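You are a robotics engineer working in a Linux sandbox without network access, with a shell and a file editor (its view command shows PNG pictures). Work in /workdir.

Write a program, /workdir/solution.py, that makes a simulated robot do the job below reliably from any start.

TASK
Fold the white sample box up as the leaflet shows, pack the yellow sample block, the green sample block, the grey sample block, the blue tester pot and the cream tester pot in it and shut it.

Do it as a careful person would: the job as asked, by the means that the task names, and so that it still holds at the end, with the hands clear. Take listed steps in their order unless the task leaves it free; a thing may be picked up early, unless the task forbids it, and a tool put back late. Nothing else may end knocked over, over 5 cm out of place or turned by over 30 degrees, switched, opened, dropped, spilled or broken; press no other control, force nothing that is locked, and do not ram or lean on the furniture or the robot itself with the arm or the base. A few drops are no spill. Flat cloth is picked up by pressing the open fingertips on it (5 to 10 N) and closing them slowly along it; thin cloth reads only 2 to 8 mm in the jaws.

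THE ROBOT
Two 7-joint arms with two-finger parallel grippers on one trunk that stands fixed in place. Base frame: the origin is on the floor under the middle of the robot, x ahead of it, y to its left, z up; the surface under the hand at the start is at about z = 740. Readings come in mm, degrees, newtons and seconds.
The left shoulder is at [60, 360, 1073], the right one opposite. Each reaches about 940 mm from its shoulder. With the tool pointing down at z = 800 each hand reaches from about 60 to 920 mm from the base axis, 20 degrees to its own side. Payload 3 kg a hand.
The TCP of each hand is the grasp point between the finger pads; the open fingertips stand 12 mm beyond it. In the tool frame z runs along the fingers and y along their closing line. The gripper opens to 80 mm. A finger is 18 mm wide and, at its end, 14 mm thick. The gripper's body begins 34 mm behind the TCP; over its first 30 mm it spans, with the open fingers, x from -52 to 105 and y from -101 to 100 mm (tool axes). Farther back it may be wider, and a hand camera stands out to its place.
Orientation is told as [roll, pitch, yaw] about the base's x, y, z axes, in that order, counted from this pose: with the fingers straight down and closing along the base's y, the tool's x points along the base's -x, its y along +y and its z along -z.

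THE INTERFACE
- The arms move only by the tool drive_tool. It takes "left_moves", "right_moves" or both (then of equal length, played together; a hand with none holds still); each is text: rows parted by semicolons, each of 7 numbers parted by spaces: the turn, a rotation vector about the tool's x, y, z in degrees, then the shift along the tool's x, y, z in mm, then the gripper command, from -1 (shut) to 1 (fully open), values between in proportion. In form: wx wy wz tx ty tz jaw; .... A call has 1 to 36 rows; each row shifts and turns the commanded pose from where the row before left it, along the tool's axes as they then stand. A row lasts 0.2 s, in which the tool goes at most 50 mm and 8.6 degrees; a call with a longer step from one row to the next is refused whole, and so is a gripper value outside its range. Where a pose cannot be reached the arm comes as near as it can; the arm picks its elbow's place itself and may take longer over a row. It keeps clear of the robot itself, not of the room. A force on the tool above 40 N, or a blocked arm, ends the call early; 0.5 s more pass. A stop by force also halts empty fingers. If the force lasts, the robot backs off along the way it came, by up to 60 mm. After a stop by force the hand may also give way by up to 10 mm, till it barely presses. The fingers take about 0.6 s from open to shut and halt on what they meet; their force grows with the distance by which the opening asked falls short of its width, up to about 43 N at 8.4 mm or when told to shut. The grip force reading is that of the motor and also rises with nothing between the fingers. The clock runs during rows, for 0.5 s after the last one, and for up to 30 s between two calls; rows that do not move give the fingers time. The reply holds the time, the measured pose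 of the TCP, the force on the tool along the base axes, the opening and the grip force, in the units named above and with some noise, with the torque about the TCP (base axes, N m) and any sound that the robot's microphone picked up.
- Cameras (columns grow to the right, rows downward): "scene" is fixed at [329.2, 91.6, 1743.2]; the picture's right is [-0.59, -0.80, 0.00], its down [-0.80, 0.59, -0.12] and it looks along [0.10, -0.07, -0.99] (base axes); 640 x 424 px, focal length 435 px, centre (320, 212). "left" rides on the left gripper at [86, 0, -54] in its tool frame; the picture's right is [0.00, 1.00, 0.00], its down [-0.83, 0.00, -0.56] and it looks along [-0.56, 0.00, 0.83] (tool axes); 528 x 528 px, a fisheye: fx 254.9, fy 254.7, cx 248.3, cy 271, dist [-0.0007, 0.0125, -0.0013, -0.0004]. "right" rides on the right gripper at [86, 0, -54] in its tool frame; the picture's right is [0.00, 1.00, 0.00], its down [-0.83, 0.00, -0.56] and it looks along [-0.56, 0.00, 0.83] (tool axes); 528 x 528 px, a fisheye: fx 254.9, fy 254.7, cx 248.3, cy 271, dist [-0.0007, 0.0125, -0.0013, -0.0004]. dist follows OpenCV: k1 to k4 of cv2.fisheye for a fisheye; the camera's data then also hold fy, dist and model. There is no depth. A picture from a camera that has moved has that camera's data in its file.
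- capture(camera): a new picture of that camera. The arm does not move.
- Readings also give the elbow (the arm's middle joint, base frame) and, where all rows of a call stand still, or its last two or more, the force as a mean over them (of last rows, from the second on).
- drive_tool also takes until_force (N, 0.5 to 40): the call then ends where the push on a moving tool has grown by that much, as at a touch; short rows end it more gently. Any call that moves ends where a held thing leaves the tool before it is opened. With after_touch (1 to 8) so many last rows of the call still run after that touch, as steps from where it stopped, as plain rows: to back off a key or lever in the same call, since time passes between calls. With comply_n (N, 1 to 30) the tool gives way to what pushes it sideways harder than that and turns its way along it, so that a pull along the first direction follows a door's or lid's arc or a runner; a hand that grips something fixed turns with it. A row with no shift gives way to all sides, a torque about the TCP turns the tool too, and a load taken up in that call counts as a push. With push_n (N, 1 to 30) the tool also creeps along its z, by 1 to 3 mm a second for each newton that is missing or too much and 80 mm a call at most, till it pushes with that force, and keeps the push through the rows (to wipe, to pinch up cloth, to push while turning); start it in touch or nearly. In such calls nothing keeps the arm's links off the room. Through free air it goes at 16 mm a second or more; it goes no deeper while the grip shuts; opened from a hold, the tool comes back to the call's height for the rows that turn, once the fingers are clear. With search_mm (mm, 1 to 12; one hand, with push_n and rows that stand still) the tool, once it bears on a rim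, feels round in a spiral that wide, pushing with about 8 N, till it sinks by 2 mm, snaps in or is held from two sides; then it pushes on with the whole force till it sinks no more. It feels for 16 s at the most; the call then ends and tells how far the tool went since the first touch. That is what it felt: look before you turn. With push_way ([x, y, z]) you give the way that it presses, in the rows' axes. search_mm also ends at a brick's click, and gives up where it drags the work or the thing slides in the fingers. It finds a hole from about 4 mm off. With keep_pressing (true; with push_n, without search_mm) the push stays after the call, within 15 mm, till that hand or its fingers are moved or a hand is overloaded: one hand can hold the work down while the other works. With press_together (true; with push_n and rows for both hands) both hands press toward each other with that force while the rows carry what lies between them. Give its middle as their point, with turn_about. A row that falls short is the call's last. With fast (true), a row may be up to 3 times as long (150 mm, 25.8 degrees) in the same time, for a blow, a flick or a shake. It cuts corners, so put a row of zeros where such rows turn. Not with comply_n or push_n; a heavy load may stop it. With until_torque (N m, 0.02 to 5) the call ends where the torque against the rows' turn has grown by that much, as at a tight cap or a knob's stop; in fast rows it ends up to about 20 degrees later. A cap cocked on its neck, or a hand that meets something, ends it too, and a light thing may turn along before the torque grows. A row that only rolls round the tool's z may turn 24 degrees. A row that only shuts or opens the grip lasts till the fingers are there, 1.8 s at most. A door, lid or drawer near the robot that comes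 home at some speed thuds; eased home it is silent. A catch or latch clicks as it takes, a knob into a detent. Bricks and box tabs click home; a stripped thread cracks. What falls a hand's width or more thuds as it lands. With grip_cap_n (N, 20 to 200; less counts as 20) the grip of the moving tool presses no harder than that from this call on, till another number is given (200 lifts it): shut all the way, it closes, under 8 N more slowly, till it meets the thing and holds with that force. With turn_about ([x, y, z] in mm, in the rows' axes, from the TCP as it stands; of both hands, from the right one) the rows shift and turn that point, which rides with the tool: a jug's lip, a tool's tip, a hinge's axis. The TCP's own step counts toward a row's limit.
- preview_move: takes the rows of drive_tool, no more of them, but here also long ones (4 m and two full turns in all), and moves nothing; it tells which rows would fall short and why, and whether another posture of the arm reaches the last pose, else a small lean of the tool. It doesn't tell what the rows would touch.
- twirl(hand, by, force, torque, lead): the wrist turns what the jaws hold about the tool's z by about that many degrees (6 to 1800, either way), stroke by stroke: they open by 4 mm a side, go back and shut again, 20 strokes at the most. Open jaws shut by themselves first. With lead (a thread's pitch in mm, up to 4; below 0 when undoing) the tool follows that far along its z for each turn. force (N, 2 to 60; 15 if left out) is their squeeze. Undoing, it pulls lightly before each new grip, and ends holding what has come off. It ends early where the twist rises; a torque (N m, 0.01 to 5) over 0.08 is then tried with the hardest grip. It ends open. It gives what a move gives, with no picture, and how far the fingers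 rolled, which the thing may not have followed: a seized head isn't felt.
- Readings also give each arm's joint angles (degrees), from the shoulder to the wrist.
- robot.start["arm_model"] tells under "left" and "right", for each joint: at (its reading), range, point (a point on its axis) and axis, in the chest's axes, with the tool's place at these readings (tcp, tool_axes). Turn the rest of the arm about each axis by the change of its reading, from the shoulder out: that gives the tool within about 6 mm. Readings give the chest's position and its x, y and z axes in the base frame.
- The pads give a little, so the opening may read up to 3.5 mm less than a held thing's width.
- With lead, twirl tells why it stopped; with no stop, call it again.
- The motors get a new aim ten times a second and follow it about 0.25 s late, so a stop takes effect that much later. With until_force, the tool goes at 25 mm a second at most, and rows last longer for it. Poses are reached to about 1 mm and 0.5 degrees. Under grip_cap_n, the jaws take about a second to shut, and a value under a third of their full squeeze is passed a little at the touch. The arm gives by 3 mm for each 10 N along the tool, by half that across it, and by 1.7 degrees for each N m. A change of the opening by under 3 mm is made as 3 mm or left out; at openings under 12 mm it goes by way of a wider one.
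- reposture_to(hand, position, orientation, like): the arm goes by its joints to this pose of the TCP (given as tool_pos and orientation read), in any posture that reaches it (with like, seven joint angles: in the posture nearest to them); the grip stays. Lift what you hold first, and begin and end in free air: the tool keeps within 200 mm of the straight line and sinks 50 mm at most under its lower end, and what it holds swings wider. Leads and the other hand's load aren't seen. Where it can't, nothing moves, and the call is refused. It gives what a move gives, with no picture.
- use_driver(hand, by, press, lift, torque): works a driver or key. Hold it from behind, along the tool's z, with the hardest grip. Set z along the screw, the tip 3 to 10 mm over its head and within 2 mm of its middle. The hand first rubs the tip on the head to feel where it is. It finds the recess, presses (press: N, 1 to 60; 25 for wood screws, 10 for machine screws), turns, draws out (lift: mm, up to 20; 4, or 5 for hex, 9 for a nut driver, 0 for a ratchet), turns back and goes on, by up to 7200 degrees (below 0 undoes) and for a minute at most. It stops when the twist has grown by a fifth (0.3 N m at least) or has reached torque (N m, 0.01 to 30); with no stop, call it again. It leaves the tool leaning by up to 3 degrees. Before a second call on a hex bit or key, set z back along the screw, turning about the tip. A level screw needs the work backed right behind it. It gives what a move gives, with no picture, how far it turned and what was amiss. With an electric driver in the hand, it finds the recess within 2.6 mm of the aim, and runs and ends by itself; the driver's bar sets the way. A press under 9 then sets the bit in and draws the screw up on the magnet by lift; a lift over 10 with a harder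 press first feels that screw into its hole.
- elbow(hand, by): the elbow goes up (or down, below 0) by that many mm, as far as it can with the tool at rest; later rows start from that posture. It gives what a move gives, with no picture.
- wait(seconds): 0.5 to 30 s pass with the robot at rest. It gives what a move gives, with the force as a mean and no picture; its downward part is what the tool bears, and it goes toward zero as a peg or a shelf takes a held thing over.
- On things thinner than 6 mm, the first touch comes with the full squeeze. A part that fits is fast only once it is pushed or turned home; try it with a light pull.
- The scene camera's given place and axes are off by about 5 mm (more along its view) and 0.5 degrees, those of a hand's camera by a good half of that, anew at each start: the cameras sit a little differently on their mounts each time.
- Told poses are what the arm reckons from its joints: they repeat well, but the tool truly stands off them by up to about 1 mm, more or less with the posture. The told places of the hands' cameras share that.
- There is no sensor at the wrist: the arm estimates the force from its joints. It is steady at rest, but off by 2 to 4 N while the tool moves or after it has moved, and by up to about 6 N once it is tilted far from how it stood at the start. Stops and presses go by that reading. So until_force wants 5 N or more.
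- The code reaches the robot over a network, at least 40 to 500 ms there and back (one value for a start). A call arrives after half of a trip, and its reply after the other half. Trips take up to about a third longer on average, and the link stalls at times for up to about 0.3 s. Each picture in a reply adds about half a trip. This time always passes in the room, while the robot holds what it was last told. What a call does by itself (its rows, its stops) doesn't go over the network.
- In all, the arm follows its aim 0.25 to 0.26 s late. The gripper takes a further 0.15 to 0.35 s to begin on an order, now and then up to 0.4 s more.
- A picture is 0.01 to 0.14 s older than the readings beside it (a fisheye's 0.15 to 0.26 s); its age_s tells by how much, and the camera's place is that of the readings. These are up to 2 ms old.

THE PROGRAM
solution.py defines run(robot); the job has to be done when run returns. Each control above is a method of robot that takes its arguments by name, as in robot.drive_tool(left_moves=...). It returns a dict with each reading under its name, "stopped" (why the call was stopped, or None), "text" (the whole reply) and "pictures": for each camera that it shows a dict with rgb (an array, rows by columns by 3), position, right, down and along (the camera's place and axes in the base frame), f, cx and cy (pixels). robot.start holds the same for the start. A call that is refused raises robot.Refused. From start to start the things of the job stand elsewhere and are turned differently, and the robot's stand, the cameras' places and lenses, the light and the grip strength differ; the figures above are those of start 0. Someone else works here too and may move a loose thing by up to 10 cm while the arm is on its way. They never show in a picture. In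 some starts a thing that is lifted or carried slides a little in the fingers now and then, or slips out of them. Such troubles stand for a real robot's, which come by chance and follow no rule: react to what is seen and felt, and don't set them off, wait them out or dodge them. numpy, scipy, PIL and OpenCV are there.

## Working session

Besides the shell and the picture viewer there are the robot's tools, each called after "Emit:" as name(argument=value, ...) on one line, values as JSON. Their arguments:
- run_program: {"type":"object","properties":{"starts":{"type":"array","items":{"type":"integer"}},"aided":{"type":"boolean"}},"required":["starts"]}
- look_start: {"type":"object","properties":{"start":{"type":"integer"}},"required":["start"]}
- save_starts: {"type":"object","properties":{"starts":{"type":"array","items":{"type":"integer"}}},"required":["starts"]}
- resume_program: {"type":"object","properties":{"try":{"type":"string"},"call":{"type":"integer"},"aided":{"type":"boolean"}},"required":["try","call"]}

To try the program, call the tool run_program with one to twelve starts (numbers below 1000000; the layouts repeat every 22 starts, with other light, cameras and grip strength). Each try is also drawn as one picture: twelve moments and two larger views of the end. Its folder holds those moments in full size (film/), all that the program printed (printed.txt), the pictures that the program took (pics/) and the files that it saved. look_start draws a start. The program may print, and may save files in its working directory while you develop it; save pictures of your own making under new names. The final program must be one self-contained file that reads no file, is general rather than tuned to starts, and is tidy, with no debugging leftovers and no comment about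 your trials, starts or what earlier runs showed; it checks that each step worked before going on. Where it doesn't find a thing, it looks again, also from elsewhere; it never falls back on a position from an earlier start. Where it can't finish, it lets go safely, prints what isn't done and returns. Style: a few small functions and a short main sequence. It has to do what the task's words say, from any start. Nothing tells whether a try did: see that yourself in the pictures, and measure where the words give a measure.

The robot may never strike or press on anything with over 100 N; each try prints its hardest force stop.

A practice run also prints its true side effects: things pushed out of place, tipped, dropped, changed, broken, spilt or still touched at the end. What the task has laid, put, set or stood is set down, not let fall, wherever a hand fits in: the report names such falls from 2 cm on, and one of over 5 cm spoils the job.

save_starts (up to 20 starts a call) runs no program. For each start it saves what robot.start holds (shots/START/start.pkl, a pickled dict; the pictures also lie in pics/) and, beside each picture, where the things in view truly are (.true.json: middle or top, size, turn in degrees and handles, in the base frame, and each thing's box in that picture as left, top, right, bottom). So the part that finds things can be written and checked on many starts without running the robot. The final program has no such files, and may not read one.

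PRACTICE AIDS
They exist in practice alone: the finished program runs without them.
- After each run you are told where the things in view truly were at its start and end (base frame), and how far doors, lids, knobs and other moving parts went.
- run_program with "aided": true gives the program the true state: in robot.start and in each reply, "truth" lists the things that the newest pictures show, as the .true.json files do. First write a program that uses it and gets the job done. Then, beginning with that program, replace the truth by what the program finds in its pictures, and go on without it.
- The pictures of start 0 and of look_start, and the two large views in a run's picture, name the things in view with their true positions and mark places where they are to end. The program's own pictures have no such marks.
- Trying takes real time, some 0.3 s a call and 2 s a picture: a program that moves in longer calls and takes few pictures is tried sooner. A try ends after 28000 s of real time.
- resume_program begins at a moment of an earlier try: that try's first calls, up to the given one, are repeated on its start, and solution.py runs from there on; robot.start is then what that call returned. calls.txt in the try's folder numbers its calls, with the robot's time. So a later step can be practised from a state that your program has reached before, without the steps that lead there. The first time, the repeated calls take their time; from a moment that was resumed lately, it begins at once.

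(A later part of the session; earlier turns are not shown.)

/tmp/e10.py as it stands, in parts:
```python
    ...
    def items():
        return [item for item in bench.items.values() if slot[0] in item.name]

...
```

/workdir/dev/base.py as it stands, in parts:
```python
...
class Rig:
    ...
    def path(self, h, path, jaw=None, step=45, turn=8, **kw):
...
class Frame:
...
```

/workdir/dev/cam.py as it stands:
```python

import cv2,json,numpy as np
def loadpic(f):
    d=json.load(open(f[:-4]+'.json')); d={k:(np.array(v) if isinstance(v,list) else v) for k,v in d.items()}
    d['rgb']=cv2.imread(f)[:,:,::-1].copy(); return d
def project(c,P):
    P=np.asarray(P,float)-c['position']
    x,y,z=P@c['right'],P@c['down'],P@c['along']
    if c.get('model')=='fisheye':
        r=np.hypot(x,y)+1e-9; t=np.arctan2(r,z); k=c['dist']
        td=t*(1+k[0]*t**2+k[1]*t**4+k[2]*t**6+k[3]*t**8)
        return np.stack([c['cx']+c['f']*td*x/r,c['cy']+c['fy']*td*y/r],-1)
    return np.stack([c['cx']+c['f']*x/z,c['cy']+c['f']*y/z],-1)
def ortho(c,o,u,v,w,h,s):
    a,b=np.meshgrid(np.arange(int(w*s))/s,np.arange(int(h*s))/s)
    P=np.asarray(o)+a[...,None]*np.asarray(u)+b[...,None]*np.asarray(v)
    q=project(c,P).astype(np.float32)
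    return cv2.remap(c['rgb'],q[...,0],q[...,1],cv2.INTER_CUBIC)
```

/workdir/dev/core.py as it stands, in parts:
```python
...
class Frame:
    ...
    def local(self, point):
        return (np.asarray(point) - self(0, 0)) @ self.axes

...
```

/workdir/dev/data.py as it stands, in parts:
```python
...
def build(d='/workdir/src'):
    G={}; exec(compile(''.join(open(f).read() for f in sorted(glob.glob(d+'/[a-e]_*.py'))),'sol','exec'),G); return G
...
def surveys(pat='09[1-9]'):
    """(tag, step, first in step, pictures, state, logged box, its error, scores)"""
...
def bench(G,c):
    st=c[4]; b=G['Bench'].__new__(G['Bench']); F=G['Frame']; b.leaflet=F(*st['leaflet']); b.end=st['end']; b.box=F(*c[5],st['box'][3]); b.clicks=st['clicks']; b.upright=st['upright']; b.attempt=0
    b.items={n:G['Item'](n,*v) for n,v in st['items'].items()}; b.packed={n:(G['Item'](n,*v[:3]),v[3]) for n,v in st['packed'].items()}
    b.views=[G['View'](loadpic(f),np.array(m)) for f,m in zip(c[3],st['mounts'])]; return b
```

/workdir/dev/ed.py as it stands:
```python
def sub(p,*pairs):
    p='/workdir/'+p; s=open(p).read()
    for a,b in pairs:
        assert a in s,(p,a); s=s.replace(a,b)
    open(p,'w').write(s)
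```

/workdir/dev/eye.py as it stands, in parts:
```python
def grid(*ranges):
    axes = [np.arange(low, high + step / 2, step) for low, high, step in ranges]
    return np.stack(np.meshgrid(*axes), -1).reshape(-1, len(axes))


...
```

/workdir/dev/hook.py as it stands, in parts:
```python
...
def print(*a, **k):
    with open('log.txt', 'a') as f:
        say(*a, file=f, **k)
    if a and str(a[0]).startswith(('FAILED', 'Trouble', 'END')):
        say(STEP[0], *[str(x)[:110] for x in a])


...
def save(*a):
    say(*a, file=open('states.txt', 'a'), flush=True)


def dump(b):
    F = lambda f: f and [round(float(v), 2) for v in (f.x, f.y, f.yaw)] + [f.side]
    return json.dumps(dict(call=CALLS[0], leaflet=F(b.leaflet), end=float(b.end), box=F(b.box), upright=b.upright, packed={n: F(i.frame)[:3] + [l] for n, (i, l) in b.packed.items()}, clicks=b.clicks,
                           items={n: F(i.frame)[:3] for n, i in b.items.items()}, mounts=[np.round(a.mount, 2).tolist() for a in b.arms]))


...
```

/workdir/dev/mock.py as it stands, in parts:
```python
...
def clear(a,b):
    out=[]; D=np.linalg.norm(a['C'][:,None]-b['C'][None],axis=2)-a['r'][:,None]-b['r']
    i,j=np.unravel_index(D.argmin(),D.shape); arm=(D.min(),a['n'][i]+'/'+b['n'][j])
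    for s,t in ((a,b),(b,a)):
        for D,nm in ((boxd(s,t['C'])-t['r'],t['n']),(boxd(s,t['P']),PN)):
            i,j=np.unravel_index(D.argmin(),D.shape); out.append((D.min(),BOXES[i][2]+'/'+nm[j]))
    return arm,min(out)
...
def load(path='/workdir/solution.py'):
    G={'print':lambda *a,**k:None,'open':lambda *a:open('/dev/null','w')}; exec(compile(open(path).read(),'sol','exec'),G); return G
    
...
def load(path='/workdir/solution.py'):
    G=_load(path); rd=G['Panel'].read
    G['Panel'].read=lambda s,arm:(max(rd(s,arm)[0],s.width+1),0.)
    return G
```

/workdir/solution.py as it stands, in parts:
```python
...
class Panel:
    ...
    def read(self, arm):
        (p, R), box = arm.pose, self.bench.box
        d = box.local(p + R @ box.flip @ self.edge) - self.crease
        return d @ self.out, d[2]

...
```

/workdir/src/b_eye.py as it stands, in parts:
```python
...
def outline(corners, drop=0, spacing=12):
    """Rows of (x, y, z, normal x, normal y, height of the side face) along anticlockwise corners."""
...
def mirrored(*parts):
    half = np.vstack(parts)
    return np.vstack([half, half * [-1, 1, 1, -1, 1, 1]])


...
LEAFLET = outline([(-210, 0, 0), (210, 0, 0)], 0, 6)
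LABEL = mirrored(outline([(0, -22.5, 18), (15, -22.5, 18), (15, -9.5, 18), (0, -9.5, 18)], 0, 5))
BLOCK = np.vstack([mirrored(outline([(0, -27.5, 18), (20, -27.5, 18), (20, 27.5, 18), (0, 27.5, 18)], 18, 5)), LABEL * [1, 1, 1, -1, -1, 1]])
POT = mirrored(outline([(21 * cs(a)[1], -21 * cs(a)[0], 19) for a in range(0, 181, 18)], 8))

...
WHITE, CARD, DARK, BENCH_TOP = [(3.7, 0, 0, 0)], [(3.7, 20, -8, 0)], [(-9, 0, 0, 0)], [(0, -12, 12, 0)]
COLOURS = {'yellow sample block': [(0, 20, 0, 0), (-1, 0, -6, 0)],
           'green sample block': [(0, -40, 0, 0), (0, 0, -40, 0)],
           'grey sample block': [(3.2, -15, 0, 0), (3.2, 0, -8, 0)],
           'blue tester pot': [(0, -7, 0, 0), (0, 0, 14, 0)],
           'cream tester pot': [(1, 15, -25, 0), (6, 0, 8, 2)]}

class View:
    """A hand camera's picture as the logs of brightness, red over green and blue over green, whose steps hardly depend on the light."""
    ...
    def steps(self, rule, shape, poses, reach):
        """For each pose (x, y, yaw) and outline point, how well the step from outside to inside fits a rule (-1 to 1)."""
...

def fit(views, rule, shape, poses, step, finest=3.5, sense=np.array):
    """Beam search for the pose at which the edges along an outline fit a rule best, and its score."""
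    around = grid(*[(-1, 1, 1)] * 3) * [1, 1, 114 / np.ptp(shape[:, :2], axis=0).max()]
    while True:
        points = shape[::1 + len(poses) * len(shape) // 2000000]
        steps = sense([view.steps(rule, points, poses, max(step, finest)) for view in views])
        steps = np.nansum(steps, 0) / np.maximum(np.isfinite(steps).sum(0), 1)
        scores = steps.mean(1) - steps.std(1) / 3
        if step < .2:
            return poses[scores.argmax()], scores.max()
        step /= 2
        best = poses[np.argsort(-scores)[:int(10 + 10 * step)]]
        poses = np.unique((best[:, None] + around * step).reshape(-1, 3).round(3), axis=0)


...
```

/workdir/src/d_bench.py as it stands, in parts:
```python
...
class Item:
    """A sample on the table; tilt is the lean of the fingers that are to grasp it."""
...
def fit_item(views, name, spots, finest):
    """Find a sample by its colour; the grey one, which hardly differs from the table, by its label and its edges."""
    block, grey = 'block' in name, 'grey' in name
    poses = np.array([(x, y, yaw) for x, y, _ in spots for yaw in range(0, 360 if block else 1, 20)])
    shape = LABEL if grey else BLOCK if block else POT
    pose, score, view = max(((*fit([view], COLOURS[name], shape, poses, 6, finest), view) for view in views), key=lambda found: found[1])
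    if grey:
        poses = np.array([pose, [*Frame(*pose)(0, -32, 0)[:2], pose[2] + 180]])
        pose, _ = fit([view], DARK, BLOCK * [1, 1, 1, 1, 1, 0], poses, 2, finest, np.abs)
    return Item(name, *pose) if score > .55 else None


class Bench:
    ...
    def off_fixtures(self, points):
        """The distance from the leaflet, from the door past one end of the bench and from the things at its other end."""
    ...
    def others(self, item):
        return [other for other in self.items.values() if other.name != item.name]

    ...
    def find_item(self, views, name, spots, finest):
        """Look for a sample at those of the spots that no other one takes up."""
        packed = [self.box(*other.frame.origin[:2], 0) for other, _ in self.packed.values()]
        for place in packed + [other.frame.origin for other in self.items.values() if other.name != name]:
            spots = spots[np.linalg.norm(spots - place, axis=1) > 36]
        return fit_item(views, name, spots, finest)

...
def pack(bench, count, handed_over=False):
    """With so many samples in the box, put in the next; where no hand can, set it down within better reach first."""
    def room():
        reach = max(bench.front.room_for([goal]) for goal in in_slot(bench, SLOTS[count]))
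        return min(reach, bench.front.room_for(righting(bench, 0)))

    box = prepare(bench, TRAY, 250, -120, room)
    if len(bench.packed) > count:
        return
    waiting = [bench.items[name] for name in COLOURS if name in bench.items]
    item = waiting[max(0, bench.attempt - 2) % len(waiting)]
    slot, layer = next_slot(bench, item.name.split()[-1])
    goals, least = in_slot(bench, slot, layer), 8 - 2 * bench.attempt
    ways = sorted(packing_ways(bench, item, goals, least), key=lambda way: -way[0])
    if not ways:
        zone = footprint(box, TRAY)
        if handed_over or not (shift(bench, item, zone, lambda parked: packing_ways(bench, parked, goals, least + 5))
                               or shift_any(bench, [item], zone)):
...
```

```bash
cd /workdir && ./pq 102 1117 2 6 | cut -c1-170; cat > dev/evj.py <<'E'
"""false scores on later stages"""
import sys; sys.path[:0]=['/workdir/dev']
from data import *
import warnings,pickle,time; warnings.simplefilter('ignore')
G=build(); globals().update({k:v for k,v in G.items() if k[:2]!='__'}); S=[]; f0=fit
def f(*a,**k):
    r=f0(*a,**k); a[1] is not DARK and S.append(r); return r
G['fit']=f; A=[c for c in surveys('09[5-9]')+surveys('10[2-9]') if c[2] and c[1]>1]; k=int(sys.argv[1]); R={n:[] for n in COLOURS}
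for c in A[k*int(sys.argv[2])//2::int(sys.argv[2])]:
    b=bench(G,c); spots = grid((-602, 602, 7), (-400, 110, 7), (0, 0, 1)) @ b.leaflet.axes.T + b.leaflet.origin
    spots = spots[(b.off_fixtures(spots) > 15) & (np.abs(spots[:, 1] * np.sign(b.leaflet.yaw) + 445 - b.end) < 445)]
    for n in b.items:
        if sys.argv[3:] and n[:4] not in sys.argv[3:]: continue
        S.clear(); b.find_item(b.views,n,spots[np.linalg.norm(spots-b.items[n].frame.origin,axis=1)>45],3); p,s=max(S,key=lambda r:r[1])
        R[n].append((round(s,2),'%s/%d/%d'%(c[0],c[1],c[8]),b.box.local(np.array([*p[:2],0]))[:2].round().astype(int).tolist()))
for n,r in R.items():
    if r: print(n[:5],len(r),*['%.2f %s%s'%x for x in sorted(r)[::-1][:6]])
E
time (python3 dev/evj.py 0 19 > /tmp/j0 & python3 dev/evj.py 1 19 >/tmp/j1; wait); cat /tmp/j0 /tmp/j1
```

```text
== 2 fold a side up t=375 cpu=82
 190 box [484.8 26.2 5.9] 120:0.71 (0.8 -0.8 -0.1)
 items 5 green(-1.7 -6.1 2.7)
Trouble: the grey was not grasped
 210 box [485. 26.1 5.8] 120:0.73 (1.0 -0.9 -0.2) rs=87
 items 5 green(-2.2 -6.3 0.4) grey(-1.0 -35.3 0.2)
== 3 fold an ear in t=556 cpu=118
 263 box [484.4 29.2 6.6] 120:0.76 (1.4 -0.8 -0.4) lbe=-6 lfe=-6 rbe=-13 rfe=-13
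 282 box [495. 9.1 2.7] 120:0.78 (1.0 -0.9 -0.3) ls=85
== 4 fold an ear in t=663 cpu=137
 315 box [496.8 9.6 2.4] 120:0.76 (0.8 -1.4 0.4) lfe=86
 items 5 green(-1.6 -6.0 2.7)
== 5 fold an ear in t=742 cpu=154
 348 box [497.7 10.1 2.2] 120:0.76 (0.7 -0.9 0.2) ls=82
 items 5 green(-1.1 -5.7 1.9)
== 6 fold an ear in t=825 cpu=171
 381 box [498.7 9.4 2.5] 120:0.76 (0.7 -1.6 0.5) lbe=85 rfe=86 rs=83
 items 5 green(-2.6 -5.5 4.3) grey(-286.5 -118.7 85.2)
Trouble: the grey is not where it was
 396 box [499. 9.4 2.4] 120:0.76 (1.0 -1.6 0.4)
 items 5 grey(-286.1 -119.7 86.7)
Trouble: the grey is not where it was
 411 box [498.8 9.3 2.4] 120:0.76 (0.8 -1.7 0.4)
yello 21 0.31 102:1117/8/503[64, 40] 0.26 102:1079/7/499[-70, -45] 0.26 102:1076/4/298[-70, -117] 0.22 096:1024/10/681[-58, 93] 0.19 102:1119/10/499[70, 66] 0.18 102:1116/6/275[150, -170]
green 22 0.24 096:1061/8/647[36, -307] 0.23 096:1039/14/1028[-1, -223] 0.22 097:1083/14/1052[-170, -70] 0.17 095:1016/4/169[173, 89] 0.16 102:1119/10/499[179, 320] 0.12 097:1105/2/224[-79, -224]
grey  22 0.59 102:1076/4/298[101, 111] 0.56 102:1114/4/255[-106, 118] 0.56 102:1111/2/183[-106, 112] 0.54 097:1083/14/1052[-57, 106] 0.53 102:1117/8/503[-68, -40] 0.53 095:1016/4/169[-108, 126]
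blue  23 0.21 097:1105/2/224[-156, -447] 0.19 097:1083/14/1052[-47, 31] 0.17 096:1039/14/1028[-46, 32] 0.16 102:1117/8/503[215, -226] 0.16 102:1114/4/255[240, -170] 0.16 096:1032/12/751[-171, -37]
cream 24 0.67 102:1076/4/298[-55, -106] 0.60 102:1117/8/503[207, -38] 0.56 102:1079/7/499[-40, -202] 0.52 097:1083/14/1052[121, 173] 0.52 097:1068/10/645[-85, -77] 0.51 095:1032/9/573[-63, -71]
yello 17 0.26 095:1016/13/539[61, -54] 0.24 096:1054/12/731[-72, 49] 0.18 102:1111/11/608[71, 59] 0.16 102:1114/13/624[66, -43] 0.16 097:1101/9/688[160, -331] 0.15 102:1101/9/672[150, -320]
green 19 0.24 096:1039/4/423[88, -342] 0.21 102:1111/11/608[203, 108] 0.16 097:1083/4/422[-48, -193] 0.15 097:1101/9/688[-133, 95] 0.12 097:1105/11/864[-34, -169] 0.12 097:1069/2/110[-180, 38]
grey  21 0.60 095:1016/13/539[60, -87] 0.59 102:1076/14/832[-66, -58] 0.55 102:1114/13/624[67, -94] 0.55 095:1018/15/762[-67, 21] 0.54 097:1090/6/472[-109, 116] 0.53 102:1116/15/674[-101, -20]
blue  21 0.22 097:1090/6/472[-107, -395] 0.22 097:1083/4/422[-63, -355] 0.22 096:1039/4/423[-63, -354] 0.22 096:1032/2/111[-174, 233] 0.21 097:1105/11/864[-158, -182] 0.21 095:1039/10/739[-117, -187]
cream 24 0.68 102:1117/17/850[47, 41] 0.56 095:1016/13/539[75, -2] 0.51 102:1076/14/832[-60, 167] 0.50 102:1114/13/624[-44, 184] 0.48 096:1057/14/820[103, 175] 0.46 097:1083/4/422[253, 426]
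real	2m4.601s
user	3m23.677s
sys	0m27.138s
```

```bash
cd /workdir && ./pv 102 1117 188 190 196 208 210 381 && python3 - <<'E'
from PIL import Image
im=Image.open('/tmp/a.png'); W=Image.new('RGB',(528*3,680))
for k in range(6): W.paste(im.crop((528*k,0,528*k+528,340)),(528*(k%3),340*(k//3)))
W.save('/tmp/a.png')
E
awk '$1>=190 && $1<=206' runs/102_start1117/replies.txt | cut -c1-150; python3 - <<'E'
import json
for l in open('/workdir/runs/102_start1117/states.txt'):
    k=l.split(' ',2); s=json.loads(k[2])
    if 1<int(k[1])<9: print(k[1],s['items'].get('grey sample block'),s['items'].get('green sample block'))
E
```

```text
221_left.png 223_right.png 230_right.png 243_left.png 245_right.png 428_right.png
191 go:415 F(155.4 -31.4 198.2) w25.5 f[1 -1 0] 
192 approach:425 F(154.1 -31.4 102.9) w80.0 f[-2 0 0] 
193 settle:296 F(154.2 -31.4 102.9) w80.0 f[-2 0 0] 
195 settle:296 F(154.2 -31.4 102.9) w80.0 f[-2 0 0] 
197 take:701 F(156.2 -30.7 31.6) w69.0 f[-1 -1 0] 
198 take:702 F(156.5 -30.4 8.2) w69.0 f[-1 0 1] 
199 take:704 F(156.5 -30.5 8.3) w0.0 f[-1 0 1] 
200 go:415 F(156.5 -30.5 8.3) w0.0 f[-1 0 1] 
201 settle:296 F(156.5 -30.5 8.3) w0.0 f[-1 0 1] 
202 rise:347 F(156.8 -31.0 117.4) w0.0 f[1 -1 -1] 
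203 settle:296 F(156.6 -30.6 117.3) w0.0 f[1 -1 -1] 
204 rise:347 F(157.6 -31.4 198.1) w0.0 f[-1 -1 0] 
205 go:415 
206 go:415 
2 [636.02, 73.87, 361.09] [710.13, 114.41, -0.39]
3 [679.01, -24.26, 181.23] [708.83, 114.65, 0.39]
4 [679.55, 10.29, 360.44] [710.71, 115.59, -4.66]
5 [680.16, 8.54, 356.7] [709.4, 115.03, 2.72]
6 [678.7, 10.22, 3.68] [709.88, 115.28, 1.94]
7 [679.88, 9.2, 360.57] [708.83, 115.96, 5.05]
8 [678.95, 10.48, 362.48] [710.26, 116.59, -0.39]
```

View /tmp/a.png

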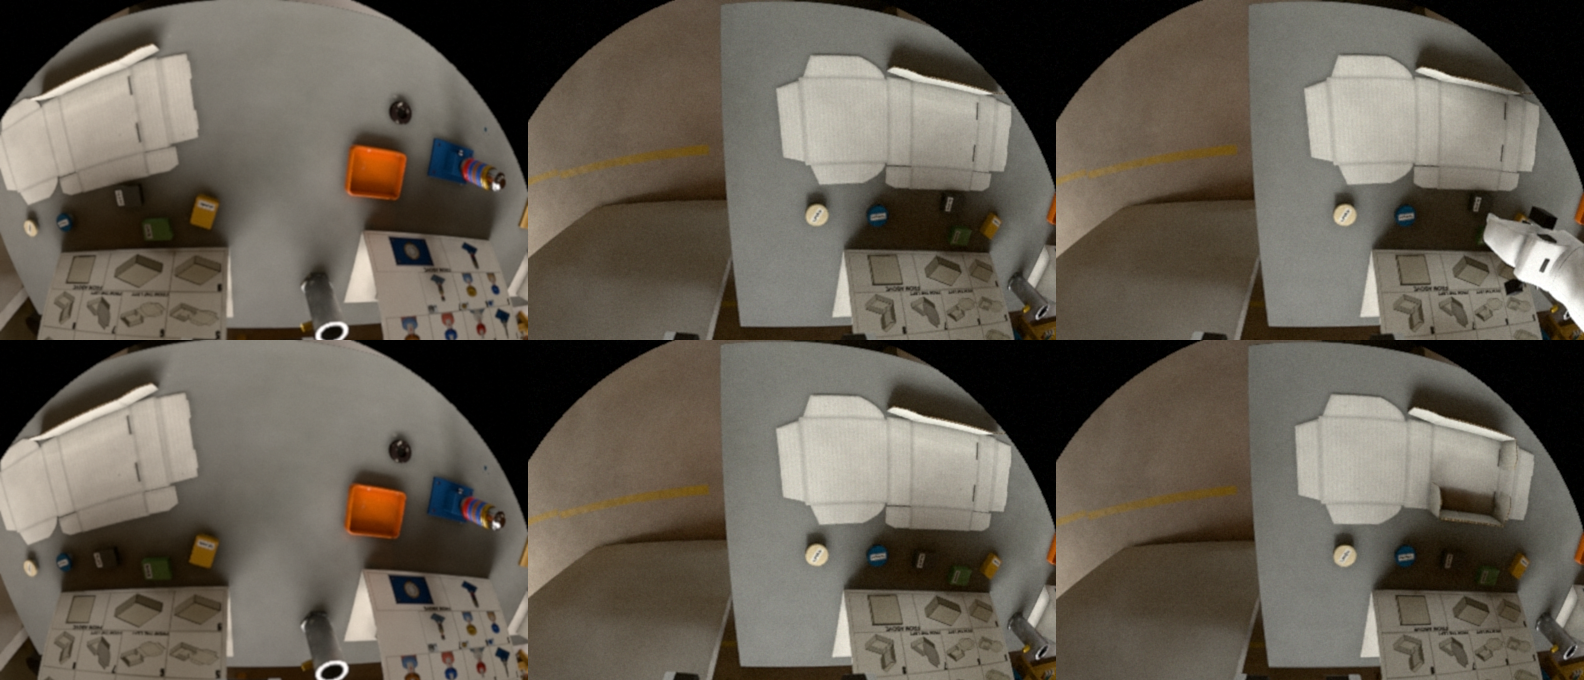

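```bash
cd /workdir && cat > dev/evk.py <<'E'
"""true and false grey/cream scores on hard surveys"""
import sys; sys.path[:0]=['/workdir/dev']
from data import *
import warnings,pickle,time; warnings.simplefilter('ignore')
G=build(); globals().update({k:v for k,v in G.items() if k[:2]!='__'}); TAG=np.vstack([LABEL,LABEL[LABEL[:,3]!=0]])
n=[k for k in COLOURS if k.startswith(sys.argv[2])][0]; rules=[eval(r) for r in sys.argv[3:]]
want='102:1117/4 102:1117/6 102:1117/8 102:1117/13 102:1117/17 102:1076/2 102:1076/4 102:1076/14 102:1079/1 102:1079/7 102:1079/8 102:1114/4 102:1111/2 095:1016/13 095:1016/1 095:1018/15 095:1018/1 102:1114/13 097:1090/6 096:1046/1 096:1054/5 102:1116/15'.split()
A=[c for c in surveys('09[5-9]')+surveys('10[2-9]') if c[2] and '%s/%d'%c[:2] in want]+[c for c in surveys('102') if c[0]=='102:1079' and c[8]==656]; R=[[] for r in rules]
for c in A[int(sys.argv[1])::2]:
    b=bench(G,c)
    if c[1]==1: b.items={k:Item(k,*o['centre'][:2],0) for k,o in truth.load(int(c[0][4:])%22).items() if k in COLOURS}
    if c[8]==656: b.items['grey sample block']=Item('grey sample block',356,-177,0)
    spots = grid((-602, 602, 7), (-400, 110, 7), (0, 0, 1)) @ b.leaflet.axes.T + b.leaflet.origin
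    spots = spots[(b.off_fixtures(spots) > 15) & (np.abs(spots[:, 1] * np.sign(b.leaflet.yaw) + 445 - b.end) < 445)]
    for k in list(COLOURS)[:list(COLOURS).index(n)]:
        p=b.items[k].frame.origin if k in b.items else b.box(*b.packed[k][0].frame.origin[:2],0)
        spots=spots[np.linalg.norm(spots-p,axis=1)>36]
    if n not in b.items: continue
    d=np.linalg.norm(spots-b.items[n].frame.origin,axis=1); P=lambda sp:np.array([(x, y, yaw) for x, y, _ in sp for yaw in range(0, 180 if 'block' in n else 1, 20)])
    for (shape,rule),r in zip(rules,R):
        t=max(fit([v],rule,shape,P(spots[d<40]),6,3)[1] for v in b.views); p,f=max([fit([v],rule,shape,P(spots[d>55]),6,3) for v in b.views],key=lambda x:x[1])
        who=min((np.linalg.norm(i.frame.origin[:2]-p[:2]),k[:5]) for k,i in b.items.items())
        r.append((round(t,2),round(f,2),'%s/%d'%(c[0][4:],c[1]),who[1] if who[0]<35 else ''))
pickle.dump(R,open('/tmp/k%s.pkl'%sys.argv[1],'wb'))
E
cat > evk <<'E'
#!/bin/bash
python3 dev/evk.py 0 "$@" & python3 dev/evk.py 1 "$@"; wait; shift
python3 - "$@" <<'F'
import pickle,sys
for n,a,b in zip(sys.argv[1:],*[pickle.load(open('/tmp/k%d.pkl'%k,'rb')) for k in (0,1)]):
    r=a+b; print(n,'\n  true',*['%.2f@%s'%(x[0],x[2]) for x in sorted(r)[:8]],'\n  false',*['%.2f@%s%s'%x[1:] for x in sorted(r,key=lambda x:-x[1])[:6]])
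F
E
chmod +x evk; time ./evk grey 'LABEL,[(3.2,-15,0,0),(3.2,0,-8,0)]' 'TAG,[(5,-15,-15,0),(5,-12,0,0)]' 'TAG,[(4,-10,-10,-.5),(4,-10,0,0)]' 'TAG,[(6,-15,-15,-1),(6,-14,0,0)]'
```

```text
LABEL,[(3.2,-15,0,0),(3.2,0,-8,0)] 
  true 0.04@1079/7 0.05@1079/8 0.08@1079/8 0.62@1117/6 0.64@1117/8 0.68@1117/13 0.71@1117/4 0.82@1116/15 
  false 0.66@1117/4 0.63@1117/6 0.62@1079/8blue  0.59@1076/4 0.59@1016/13 0.58@1117/13
TAG,[(5,-15,-15,0),(5,-12,0,0)] 
  true 0.11@1079/7 0.14@1079/8 0.15@1079/8 0.84@1117/8 0.84@1117/6 0.86@1117/13 0.91@1117/4 0.95@1116/15 
  false 0.90@1117/13blue  0.89@1090/6blue  0.87@1016/1blue  0.87@1076/14blue  0.86@1117/6blue  0.85@1046/1blue 
TAG,[(4,-10,-10,-.5),(4,-10,0,0)] 
  true 0.00@1079/7 0.06@1079/8 0.11@1079/8 0.50@1117/6 0.53@1117/8 0.57@1117/13 0.65@1117/4 0.78@1116/15 
  false 0.49@1117/6blue  0.49@1117/8blue  0.46@1046/1blue  0.45@1079/8blue  0.45@1117/13blue  0.45@1076/14blue 
TAG,[(6,-15,-15,-1),(6,-14,0,0)] 
  true 0.00@1079/7 0.06@1079/8 0.12@1079/8 0.51@1117/6 0.55@1117/8 0.60@1117/13 0.70@1117/4 0.86@1116/15 
  false 0.56@1018/15blue  0.48@1079/8blue  0.48@1117/8blue  0.47@1079/1blue  0.46@1117/6blue  0.45@1076/4blue 
real	1m38.263s
user	2m36.659s
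sys	0m21.237s
```

```bash
cd /workdir && python3 - <<'E'
import sys; sys.path[:0]=['dev']
from ed import sub
sub('src/b_eye.py',("""           'grey sample block': [(3.2, -15, 0, 0), (3.2, 0, -8, 0)],
""",""),("(6, 0, 8, 2)]}","(6, 0, 8, 2)],\n           'grey sample block': [(5, -15, -15, 0), (5, -12, 0, 0)]}"))
sub('src/d_bench.py',("waiting = [bench.items[name] for name in COLOURS if name in bench.items]","waiting = sorted(bench.items.values(), key=lambda item: not item.block)"))
E
sed -i "s/    if c\[1\]==1: b.items/    if n not in b.items and c[1]>1: continue\n    if c[1]==1: b.items/; s/        p=b.items\[k\].frame.origin if k in b.items else/        if k not in b.items and k not in b.packed: continue\n        p=b.items[k].frame.origin if k in b.items else/" dev/evk.py
time ./evk grey 'TAG,[(5,-15,-15,0),(5,-12,0,0)]' 'TAG,[(5,-15,-15,-.5)]' 'LABEL,[(5,-15,-15,-.3)]'; ./evk cream 'POT,[(1,15,-25,0),(6,0,8,2)]' 'POT,[(1.5,15,-25,-.7),(6,0,8,2)]' 'POT,[(3,15,-25,-1),(6,0,8,2)]'
```

```text
TAG,[(5,-15,-15,0),(5,-12,0,0)] 
  true 0.11@1079/7 0.14@1079/8 0.15@1079/8 0.84@1117/8 0.84@1117/6 0.86@1117/13 0.91@1117/4 0.95@1116/15 
  false 0.77@1079/8 0.73@1117/13 0.71@1117/4 0.70@1117/6 0.69@1117/8 0.67@1076/4
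TAG,[(5,-15,-15,-.5)] 
  true 0.00@1079/7 0.08@1079/8 0.12@1079/8 0.62@1117/6 0.64@1117/8 0.68@1117/13 0.77@1117/4 0.88@1116/15 
  false 0.96@1018/15 0.95@1116/15 0.76@1117/8 0.75@1117/6 0.74@1018/1 0.73@1046/1
LABEL,[(5,-15,-15,-.3)] 
  true 0.00@1079/7 0.07@1079/8 0.10@1079/8 0.71@1117/6 0.71@1117/8 0.77@1117/13 0.83@1117/4 0.91@1116/15 
  false 0.98@1018/15 0.97@1116/15 0.86@1117/8 0.83@1046/1 0.81@1117/6 0.80@1016/1
POT,[(1,15,-25,0),(6,0,8,2)] 
  true 0.84@1016/1 0.88@1016/13 0.89@1117/6 0.90@1117/8 0.92@1079/8 0.92@1079/8 0.93@1117/13 0.93@1117/4 
  false 0.68@1117/17 0.67@1076/4 0.61@1079/8 0.60@1079/8 0.60@1117/8 0.58@1076/2
POT,[(1.5,15,-25,-.7),(6,0,8,2)] 
  true 0.66@1016/1 0.69@1016/13 0.79@1117/6 0.80@1117/8 0.83@1018/15 0.84@1079/8 0.85@1117/13 0.85@1117/4 
  false 0.54@1117/17 0.22@1076/4 0.18@1079/8 0.16@1076/14 0.14@1090/6 0.12@1076/2
POT,[(3,15,-25,-1),(6,0,8,2)] 
  true 0.86@1016/13 0.87@1018/15 0.89@1016/1 0.92@1117/6 0.93@1117/8 0.94@1117/13 0.94@1079/8 0.95@1079/8 
  false 0.32@1117/17 0.13@1076/2 0.13@1076/14 0.09@1076/4 0.08@1090/6 0.06@1114/13
real	1m6.777s
user	1m48.606s
sys	0m15.057s
```

```bash
cd /workdir && sed -i 's/\[(1, 15, -25, 0), (6, 0, 8, 2)\]/[(3, 15, -25, -1), (6, 0, 8, 2)]/' src/b_eye.py; cat > /tmp/t.py <<'E'
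import sys; sys.path[:0]=['/workdir/dev']
from data import *
import warnings; warnings.simplefilter('ignore'); np.set_printoptions(linewidth=220,suppress=True)
G=build(); globals().update({k:v for k,v in G.items() if k[:2]!='__'}); TAG=np.vstack([LABEL,LABEL[LABEL[:,3]!=0]]); n='grey sample block'
from PIL import Image,ImageDraw
W=Image.new('RGB',(240*6,240)); k=0
for c in [c for c in surveys('102') if (c[0],c[8]) in (('102:1117',381),('102:1079',656),('102:1076',298))]:
    b=bench(G,c)
    if c[8]==656: b.items[n]=Item(n,356,-177,0)
    spots = grid((-602, 602, 7), (-400, 110, 7), (0, 0, 1)) @ b.leaflet.axes.T + b.leaflet.origin
    spots = spots[(b.off_fixtures(spots) > 15) & (np.abs(spots[:, 1] * np.sign(b.leaflet.yaw) + 445 - b.end) < 445)]
    for o in b.others(b.items[n]): spots=spots[np.linalg.norm(spots-o.frame.origin,axis=1)>36]
    d=np.linalg.norm(spots-b.items[n].frame.origin,axis=1); P=lambda sp:np.array([(x, y, yaw) for x, y, _ in sp for yaw in range(0, 180, 20)])
    for m in (d<40,d>55):
        p,s,v=max([(*fit([v],COLOURS[n],TAG,P(spots[m]),6,3),v) for v in b.views],key=lambda x:x[1])
        st=[np.arctanh(v.steps([tuple(np.eye(4)[k])],LABEL,p[None],3))[0] for k in range(3)]
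        print(c[0],round(s,2),(st[0]*100).round().astype(int),np.median(st[1:],1).round(2))
        l=v.lens; x,y,z=(Frame(*p)(0,-16,18)-v.place)@v.axes; r=np.hypot(x,y); t=np.arctan2(r,z)/r; u,w=l['cx']+l['f']*t*x,l['cy']+l['fy']*t*y
        W.paste(Image.fromarray(l['rgb']).crop((u-30,w-30,u+30,w+30)).resize((240,240),Image.BICUBIC),(240*k,0)); k+=1
W.save('/tmp/a.png')
E
python3 /tmp/t.py
```

```text
102:1076 1.0 [83 84 85 86 71 76 82 79 85 82 79 85 86 75 78 80 77 86] [-0.02  0.03]
102:1076 0.67 [92 85 38 32 81 39 26 34 38 72 53 18  1  2 11 20 27 35] [-0.03  0.02]
102:1079 0.15 [                  -1                   -1 -9223372036854775808 -9223372036854775808 -9223372036854775808 -9223372036854775808 -9223372036854775808 -9223372036854775808 -9223372036854775808                   -3
                   -4                   -3                   24                   40                   35                   53                   50                   16] [nan nan]
102:1079 0.77 [ 28  18   7  -3   0   2 -46 -53 -67  26  21  -9 -16  17  25 -62 -67 -73] [-0.38  0.17]
102:1117 0.84 [32 34 31 35 40 40 34 26 28 32 32 36 39 40 37 30 33 34] [-0.02  0.04]
102:1117 0.7 [28 36 28 22 34 11 17 46 73 20 12  4  8 39 25 29 61 76] [-0.02  0.01]
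```

View /tmp/a.png

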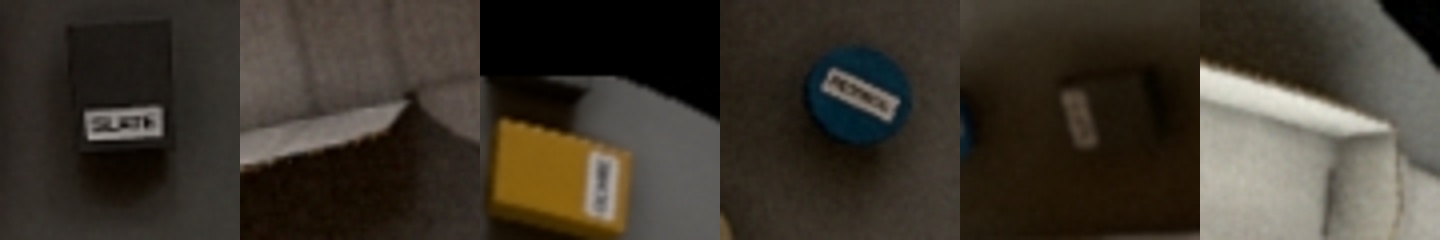

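```bash
cd /workdir && sed -i 's/for (shape,rule),r in zip(rules,R):/for (shape,rule,*sense),r in zip(rules,R):/; s/,6,3)\[1\] for v/,6,3,*sense)[1] for v/; s/P(spots\[d>55\]),6,3) for v/P(spots[d>55]),6,3,*sense) for v/; s/^n=\[k/even=lambda e:(lambda s:s\/(np.abs(s).max(-1,keepdims=True)+e)); even2=lambda e:(lambda s:s\/(np.sqrt((s*s).mean(-1,keepdims=True))+e))\nn=[k/; s/    if c\[8\]==656: b.items/    if c[8]==656: b.items["blue tester pot"]=Item("blue tester pot",526,397,0); b.items["green sample block"]=Item("green sample block",446,-259,0); b.items/' dev/evk.py; time ./evk grey 'LABEL,[(.5,-1.5,-1.5,0),(.5,-1.2,0,0)],even(.03)' 'LABEL,[(.5,-1.5,-1.5,0),(.5,-1.2,0,0)],even(.06)' 'LABEL,[(.5,-1.5,0,0)],even(.04)' 'TAG,[(.5,-1.5,-1.5,0),(.5,-1.2,0,0)],even2(.03)'
```

```text
LABEL,[(.5,-1.5,-1.5,0),(.5,-1.2,0,0)],even(.03) 
  true 0.84@1016/1 0.88@1016/13 0.89@1117/6 0.90@1117/8 0.92@1079/8 0.92@1079/8 0.93@1117/13 0.93@1117/4 
  false 0.68@1117/17 0.67@1076/4 0.61@1079/8 0.60@1079/8 0.60@1117/8 0.58@1076/2
LABEL,[(.5,-1.5,-1.5,0),(.5,-1.2,0,0)],even(.06) 
  true 0.66@1016/1 0.69@1016/13 0.79@1117/6 0.80@1117/8 0.83@1018/15 0.84@1079/8 0.85@1117/13 0.85@1117/4 
  false 0.54@1117/17 0.22@1076/4 0.18@1079/8 0.16@1076/14 0.14@1090/6 0.12@1076/2
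LABEL,[(.5,-1.5,0,0)],even(.04) 
  true 0.86@1016/13 0.87@1018/15 0.89@1016/1 0.92@1117/6 0.93@1117/8 0.94@1117/13 0.94@1079/8 0.95@1079/8 
  false 0.32@1117/17 0.13@1076/2 0.13@1076/14 0.09@1076/4 0.08@1090/6 0.06@1114/13Traceback (most recent call last):
  File "/workdir/dev/evk.py", line 24, in <module>
    t=max(fit([v],rule,shape,P(spots[d<40]),6,3,*sense)[1] for v in b.views); p,f=max([fit([v],rule,shape,P(spots[d>55]),6,3,*sense) for v in b.views],key=lambda x:x[1])
  File "/workdir/dev/evk.py", line 24, in <genexpr>
    t=max(fit([v],rule,shape,P(spots[d<40]),6,3,*sense)[1] for v in b.views); p,f=max([fit([v],rule,shape,P(spots[d>55]),6,3,*sense) for v in b.views],key=lambda x:x[1])
          ~~~^^^^^^^^^^^^^^^^^^^^^^^^^^^^^^^^^^^^^^^^^^
  File "sol", line 174, in fit
  File "/workdir/dev/evk.py", line 6, in <lambda>
    even=lambda e:(lambda s:s/(np.abs(s).max(-1,keepdims=True)+e)); even2=lambda e:(lambda s:s/(np.sqrt((s*s).mean(-1,keepdims=True))+e))
                                                                                                         ~^~
TypeError: can't multiply sequence by non-int of type 'list'
Traceback (most recent call last):
  File "/workdir/dev/evk.py", line 24, in <module>
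    t=max(fit([v],rule,shape,P(spots[d<40]),6,3,*sense)[1] for v in b.views); p,f=max([fit([v],rule,shape,P(spots[d>55]),6,3,*sense) for v in b.views],key=lambda x:x[1])
  File "/workdir/dev/evk.py", line 24, in <genexpr>
    t=max(fit([v],rule,shape,P(spots[d<40]),6,3,*sense)[1] for v in b.views); p,f=max([fit([v],rule,shape,P(spots[d>55]),6,3,*sense) for v in b.views],key=lambda x:x[1])
          ~~~^^^^^^^^^^^^^^^^^^^^^^^^^^^^^^^^^^^^^^^^^^
  File "sol", line 174, in fit
  File "/workdir/dev/evk.py", line 6, in <lambda>
    even=lambda e:(lambda s:s/(np.abs(s).max(-1,keepdims=True)+e)); even2=lambda e:(lambda s:s/(np.sqrt((s*s).mean(-1,keepdims=True))+e))
                                                                                                         ~^~
TypeError: can't multiply sequence by non-int of type 'list'

real	0m5.389s
user	0m9.396s
sys	0m1.060s
```

```bash
cd /workdir && rm /tmp/k[01].pkl; sed -i 's/(s\*s).mean/np.square(s).mean/' dev/evk.py; time ./evk grey 'LABEL,[(.5,-1.5,-1.5,0),(.5,-1.2,0,0)],even(.03)' 'LABEL,[(.5,-1.5,-1.5,0),(.5,-1.2,0,0)],even(.06)' 'LABEL,[(.5,-1.5,0,0)],even(.04)' 'TAG,[(.5,-1.5,-1.5,0),(.5,-1.2,0,0)],even2(.03)' 2>&1 | tail -14
```

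```text
LABEL,[(.5,-1.5,-1.5,0),(.5,-1.2,0,0)],even(.03) 
  true 0.00@1079/7 0.00@1079/8 0.00@1079/8 0.61@1117/13 0.66@1117/8 0.69@1117/6 0.71@1079/1 0.72@1016/13 
  false 0.55@1117/4 0.51@1114/4 0.50@1090/6 0.49@1117/6 0.49@1076/14 0.49@1111/2
LABEL,[(.5,-1.5,-1.5,0),(.5,-1.2,0,0)],even(.06) 
  true 0.00@1079/7 0.00@1079/8 0.00@1079/8 0.53@1117/13 0.57@1117/8 0.59@1117/6 0.62@1117/4 0.65@1079/1 
  false 0.50@1117/4 0.46@1114/4 0.45@1090/6 0.45@1117/6 0.44@1111/2 0.43@1016/13
LABEL,[(.5,-1.5,0,0)],even(.04) 
  true 0.23@1079/7 0.24@1079/8 0.25@1079/8 0.66@1117/13 0.68@1117/6 0.72@1116/15 0.73@1117/8 0.73@1016/13 
  false 0.79@1114/4yello 0.73@1018/1yello 0.69@1090/6yello 0.52@1079/8 0.52@1079/8 0.50@1076/14
TAG,[(.5,-1.5,-1.5,0),(.5,-1.2,0,0)],even2(.03) 
  true 0.00@1079/7 0.00@1079/8 0.00@1079/8 0.75@1117/13 0.77@1117/6 0.77@1117/8 0.79@1117/4 0.83@1116/15 
  false 0.62@1117/13 0.62@1117/4 0.60@1117/8 0.59@1117/6 0.59@1076/14 0.59@1114/13
real	1m11.486s
user	1m59.573s
sys	0m13.421s
```

```bash
cd /workdir && python3 - <<'E'
import sys; sys.path[:0]=['dev']
from ed import sub
sub('src/b_eye.py',("[(5, -15, -15, 0), (5, -12, 0, 0)]}","[(.5, -1.5, -1.5, 0), (.5, -1.2, 0, 0)]}"),
("LABEL = mirrored(outline([(0, -22.5, 18), (15, -22.5, 18), (15, -9.5, 18), (0, -9.5, 18)], 0, 5))\n","LABEL = mirrored(outline([(0, -22.5, 18), (15, -22.5, 18), (15, -9.5, 18), (0, -9.5, 18)], 0, 5))\nLABEL_AND_ENDS = np.vstack([LABEL, LABEL[LABEL[:, 3] != 0]])\n"),
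('''def fit(views''','''def evenness(steps):
    """Steps measured against their own size, so that an outline scores by how even they are all round."""
    return steps / (np.sqrt(np.square(steps).mean(-1, keepdims=True)) + .03)


def fit(views'''))
sub('src/d_bench.py',('''    shape = LABEL if grey else BLOCK if block else POT
    pose, score, view = max(((*fit([view], COLOURS[name], shape, poses, 6, finest), view) for view in views), key=lambda found: found[1])
''','''    shape, sense, least = (LABEL_AND_ENDS, evenness, .67) if grey else (BLOCK if block else POT, np.array, .55)
    fits = [(*fit([view], COLOURS[name], shape, poses, 6, finest, sense), view) for view in views]
    pose, score, view = max(fits, key=lambda found: found[1])
'''),("if score > .55 else None","if score > least else None"))
E
cat > dev/evn.py <<'E'
"""grey in the near views of take"""
import sys; sys.path[:0]=['/workdir/dev']
from data import *
import warnings; warnings.simplefilter('ignore')
G=build(); globals().update({k:v for k,v in G.items() if k[:2]!='__'}); S=[]; f0=fit
def f(*a,**k):
    r=f0(*a,**k); a[1] is not DARK and S.append(r[1]); return r
G['fit']=f; R={}
for c in [c for c in surveys('09[5-9]')+surveys('10[2-9]') if c[2] and 13<=c[1]<=17]:
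    d=os.path.dirname(c[3][0]); b=bench(G,c)
    caps=[int(l.split()[0]) for l in open(d+'/../calls.txt') if 'capture' in l]; pics=sorted(glob.glob(d+'/*.png'),key=lambda f:int(f.split('/')[-1].split('_')[0]))[::-1][:len(caps)][::-1]
    f_=pics[pics.index(c[3][1])+1]; v=View(loadpic(f_),np.array(c[4]['mounts']['right' in f_]))
    for n,it in list(b.items.items())[:1]:
        if n[:4] not in sys.argv[1:] or not 60<np.linalg.norm(v.place[:2]-it.frame.origin[:2])<110 or v.place[2]>950: continue
        S.clear(); r=b.find_item([v],n,it.frame.origin+grid((-126,126,7),(-126,126,7),(0,0,1)),1.5)
        R.setdefault(n,[]).append((round(S[0],2),c[0][4:],r and round(np.linalg.norm(r.frame.origin-it.frame.origin))))
for n,r in R.items(): print(n,len(r),*['%.2f@%s(%s)'%x for x in sorted(r)[:6]],'| far',*['%.2f@%s(%s)'%x for x in r if (x[2] or 0)>7])
E
time ( (python3 dev/evn.py grey crea; python3 dev/evi.py src r) & python3 dev/evi.py src s; wait)
```

```text
grey sample block 21 0.87@1116(3) 0.89@1019(3) 0.90@1014(4) 0.90@1018(3) 0.90@1032(3) 0.90@1035(2) | far
cream tester pot 23 0.96@1114(1) 0.98@1016(2) 0.99@1117(4) 1.00@1014(2) 1.00@1018(2) 1.00@1019(3) | far
yello 31 median 0.93 err [2.  3.4] [0.6 2. ] r1005:0.79 r1117:0.80 r1076:0.82 r1116:0.88 r1068:0.89 r1054:0.89 r1018:0.89 r1024:0.89 r1039:0.90
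green 39 median 0.97 err [2. 3.] [0.8 3.2] r1116:0.73 r1117:0.76 r1018:0.79 r1005:0.89 r3:0.91 r8:0.93 r1002:0.93 r1101:0.94 r1014:0.95
blue  39 median 0.94 err [1.4 2.7] [0. 0.] r1032:0.85 r1054:0.86 r8:0.86 r18:0.88 r1111:0.88 r3:0.88 r1076:0.90 r1003:0.90 r1116:0.90
cream 39 median 0.99 err [1.1 2.4] [0. 0.] r1016:0.89 r1117:0.92 r1079:0.96 r1083:0.97 r1039:0.97 r1105:0.98 r1054:0.98 r1017:0.98 r1061:0.98
grey  35 median 0.87 err [2.9 4.5] [1.6 3.4] r1117:0.80 r1005:0.83 r1114:0.83 r1009:0.84 r1079:0.84 r1119:0.84 r1116:0.85 r9:0.85 r1012:0.85
yello 113 median 0.97 err [3.4 6.6] [0.8 1.9] s16:0.77 s3300:0.82 s3344:0.84 s3100:0.84 s3308:0.84 s3166:0.84 s3316:0.86 s8:0.86 s3341:0.87
green 110 median 0.99 err [3.5 7.6] [0.8 2.8] s3330:0.73 s3306:0.79 s3328:0.85 s3331:0.86 s3303:0.87 s8:0.87 s6:0.90 s3337:0.91 s3341:0.91
blue  118 median 0.96 err [3.4 7.2] [0. 0.] s28:0.72 s18:0.74 s3317:0.75 s30:0.78 s3303:0.79 s3311:0.80 s3333:0.81 s3107:0.82 s10:0.82
cream 118 median 1.00 err [3.3 6.3] [0. 0.] s3350:0.63 s3107:0.82 s3151:0.92 s3063:0.93 s27:0.94 s3019:0.94 s3173:0.95 s3317:0.95 s3085:0.95
grey  111 median 0.87 err [3.9 8.6] [1.3 3.3] s3330:0.77 s3350:0.78 s3325:0.82 s37:0.82 s7:0.83 s3306:0.83 s10:0.83 s3302:0.84 s3333:0.84
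real	0m35.543s
user	1m1.537s
sys	0m1.389s
```

```bash
cd /workdir && cp -r src bak/src_ctx16b; for f in runs/09*/log.txt runs/10*/log.txt; do awk -v f=$f '/^==/{s=$2} /slipped/{print f, s}' $f; done; N=0 timeout 400 ./dall 20 3; grep -h RESULT /tmp/dry20.txt /tmp/dry3.txt | cut -c1-160; ./mk final; wc solution.py; awk 'length>150' solution.py | wc -l; grep -n "#" solution.py | cut -c1-170; python3 - <<'E'
import ast,re
s=open('/workdir/solution.py').read(); t=ast.parse(s)
names=[n.name for n in ast.walk(t) if isinstance(n,(ast.FunctionDef,ast.ClassDef))]+[x.id for n in t.body if isinstance(n,ast.Assign) for x in ast.walk(n.targets[0]) if isinstance(x,ast.Name)]+[a.asname or a.name for n in t.body if isinstance(n,(ast.Import,ast.ImportFrom)) for a in n.names]
print('unused',[n for n in names if len(re.findall(r'\b%s\b'%n,s))<2])
E
```

```text
runs/095_start1014/log.txt 2
runs/095_start1014/log.txt 14
runs/095_start1014/log.txt 14
runs/095_start1032/log.txt 2
runs/096_start1024/log.txt 13
runs/096_start1024/log.txt 13
runs/096_start1024/log.txt 17
runs/096_start1032/log.txt 16
runs/096_start1046/log.txt 16
runs/097_start1068/log.txt 14
runs/097_start1069/log.txt 2
runs/097_start1090/log.txt 1
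runs/097_start1090/log.txt 2
runs/097_start1101/log.txt 8
runs/102_start1079/log.txt 8
runs/102_start1101/log.txt 2
RESULT 20 20 side 1 leaf [447, 149, 93.0] ok {'shift': 7, 'slide': 7, 'carry_tray': 3}
RESULT 3 3 side -1 leaf [812, -42, -86] ok {'shift': 4, 'slide': 2, 'carry_tray': 2}
 1324  8489 63963 solution.py
1
27:# ---------------------------------------------------------------- geometry
94:# ---------------------------------------------------------------- seeing
126:# What tells an edge: rows of weights for the three steps of a View and a constant; all the rows have to come out positive.
204:# ---------------------------------------------------------------- the arms
454:# ---------------------------------------------------------------- the bench
694:# ---------------------------------------------------------------- moving the samples
870:# ---------------------------------------------------------------- moving the box
983:# ---------------------------------------------------------------- folding
1292:# ---------------------------------------------------------------- the job
unused ['run', '__call__']
```

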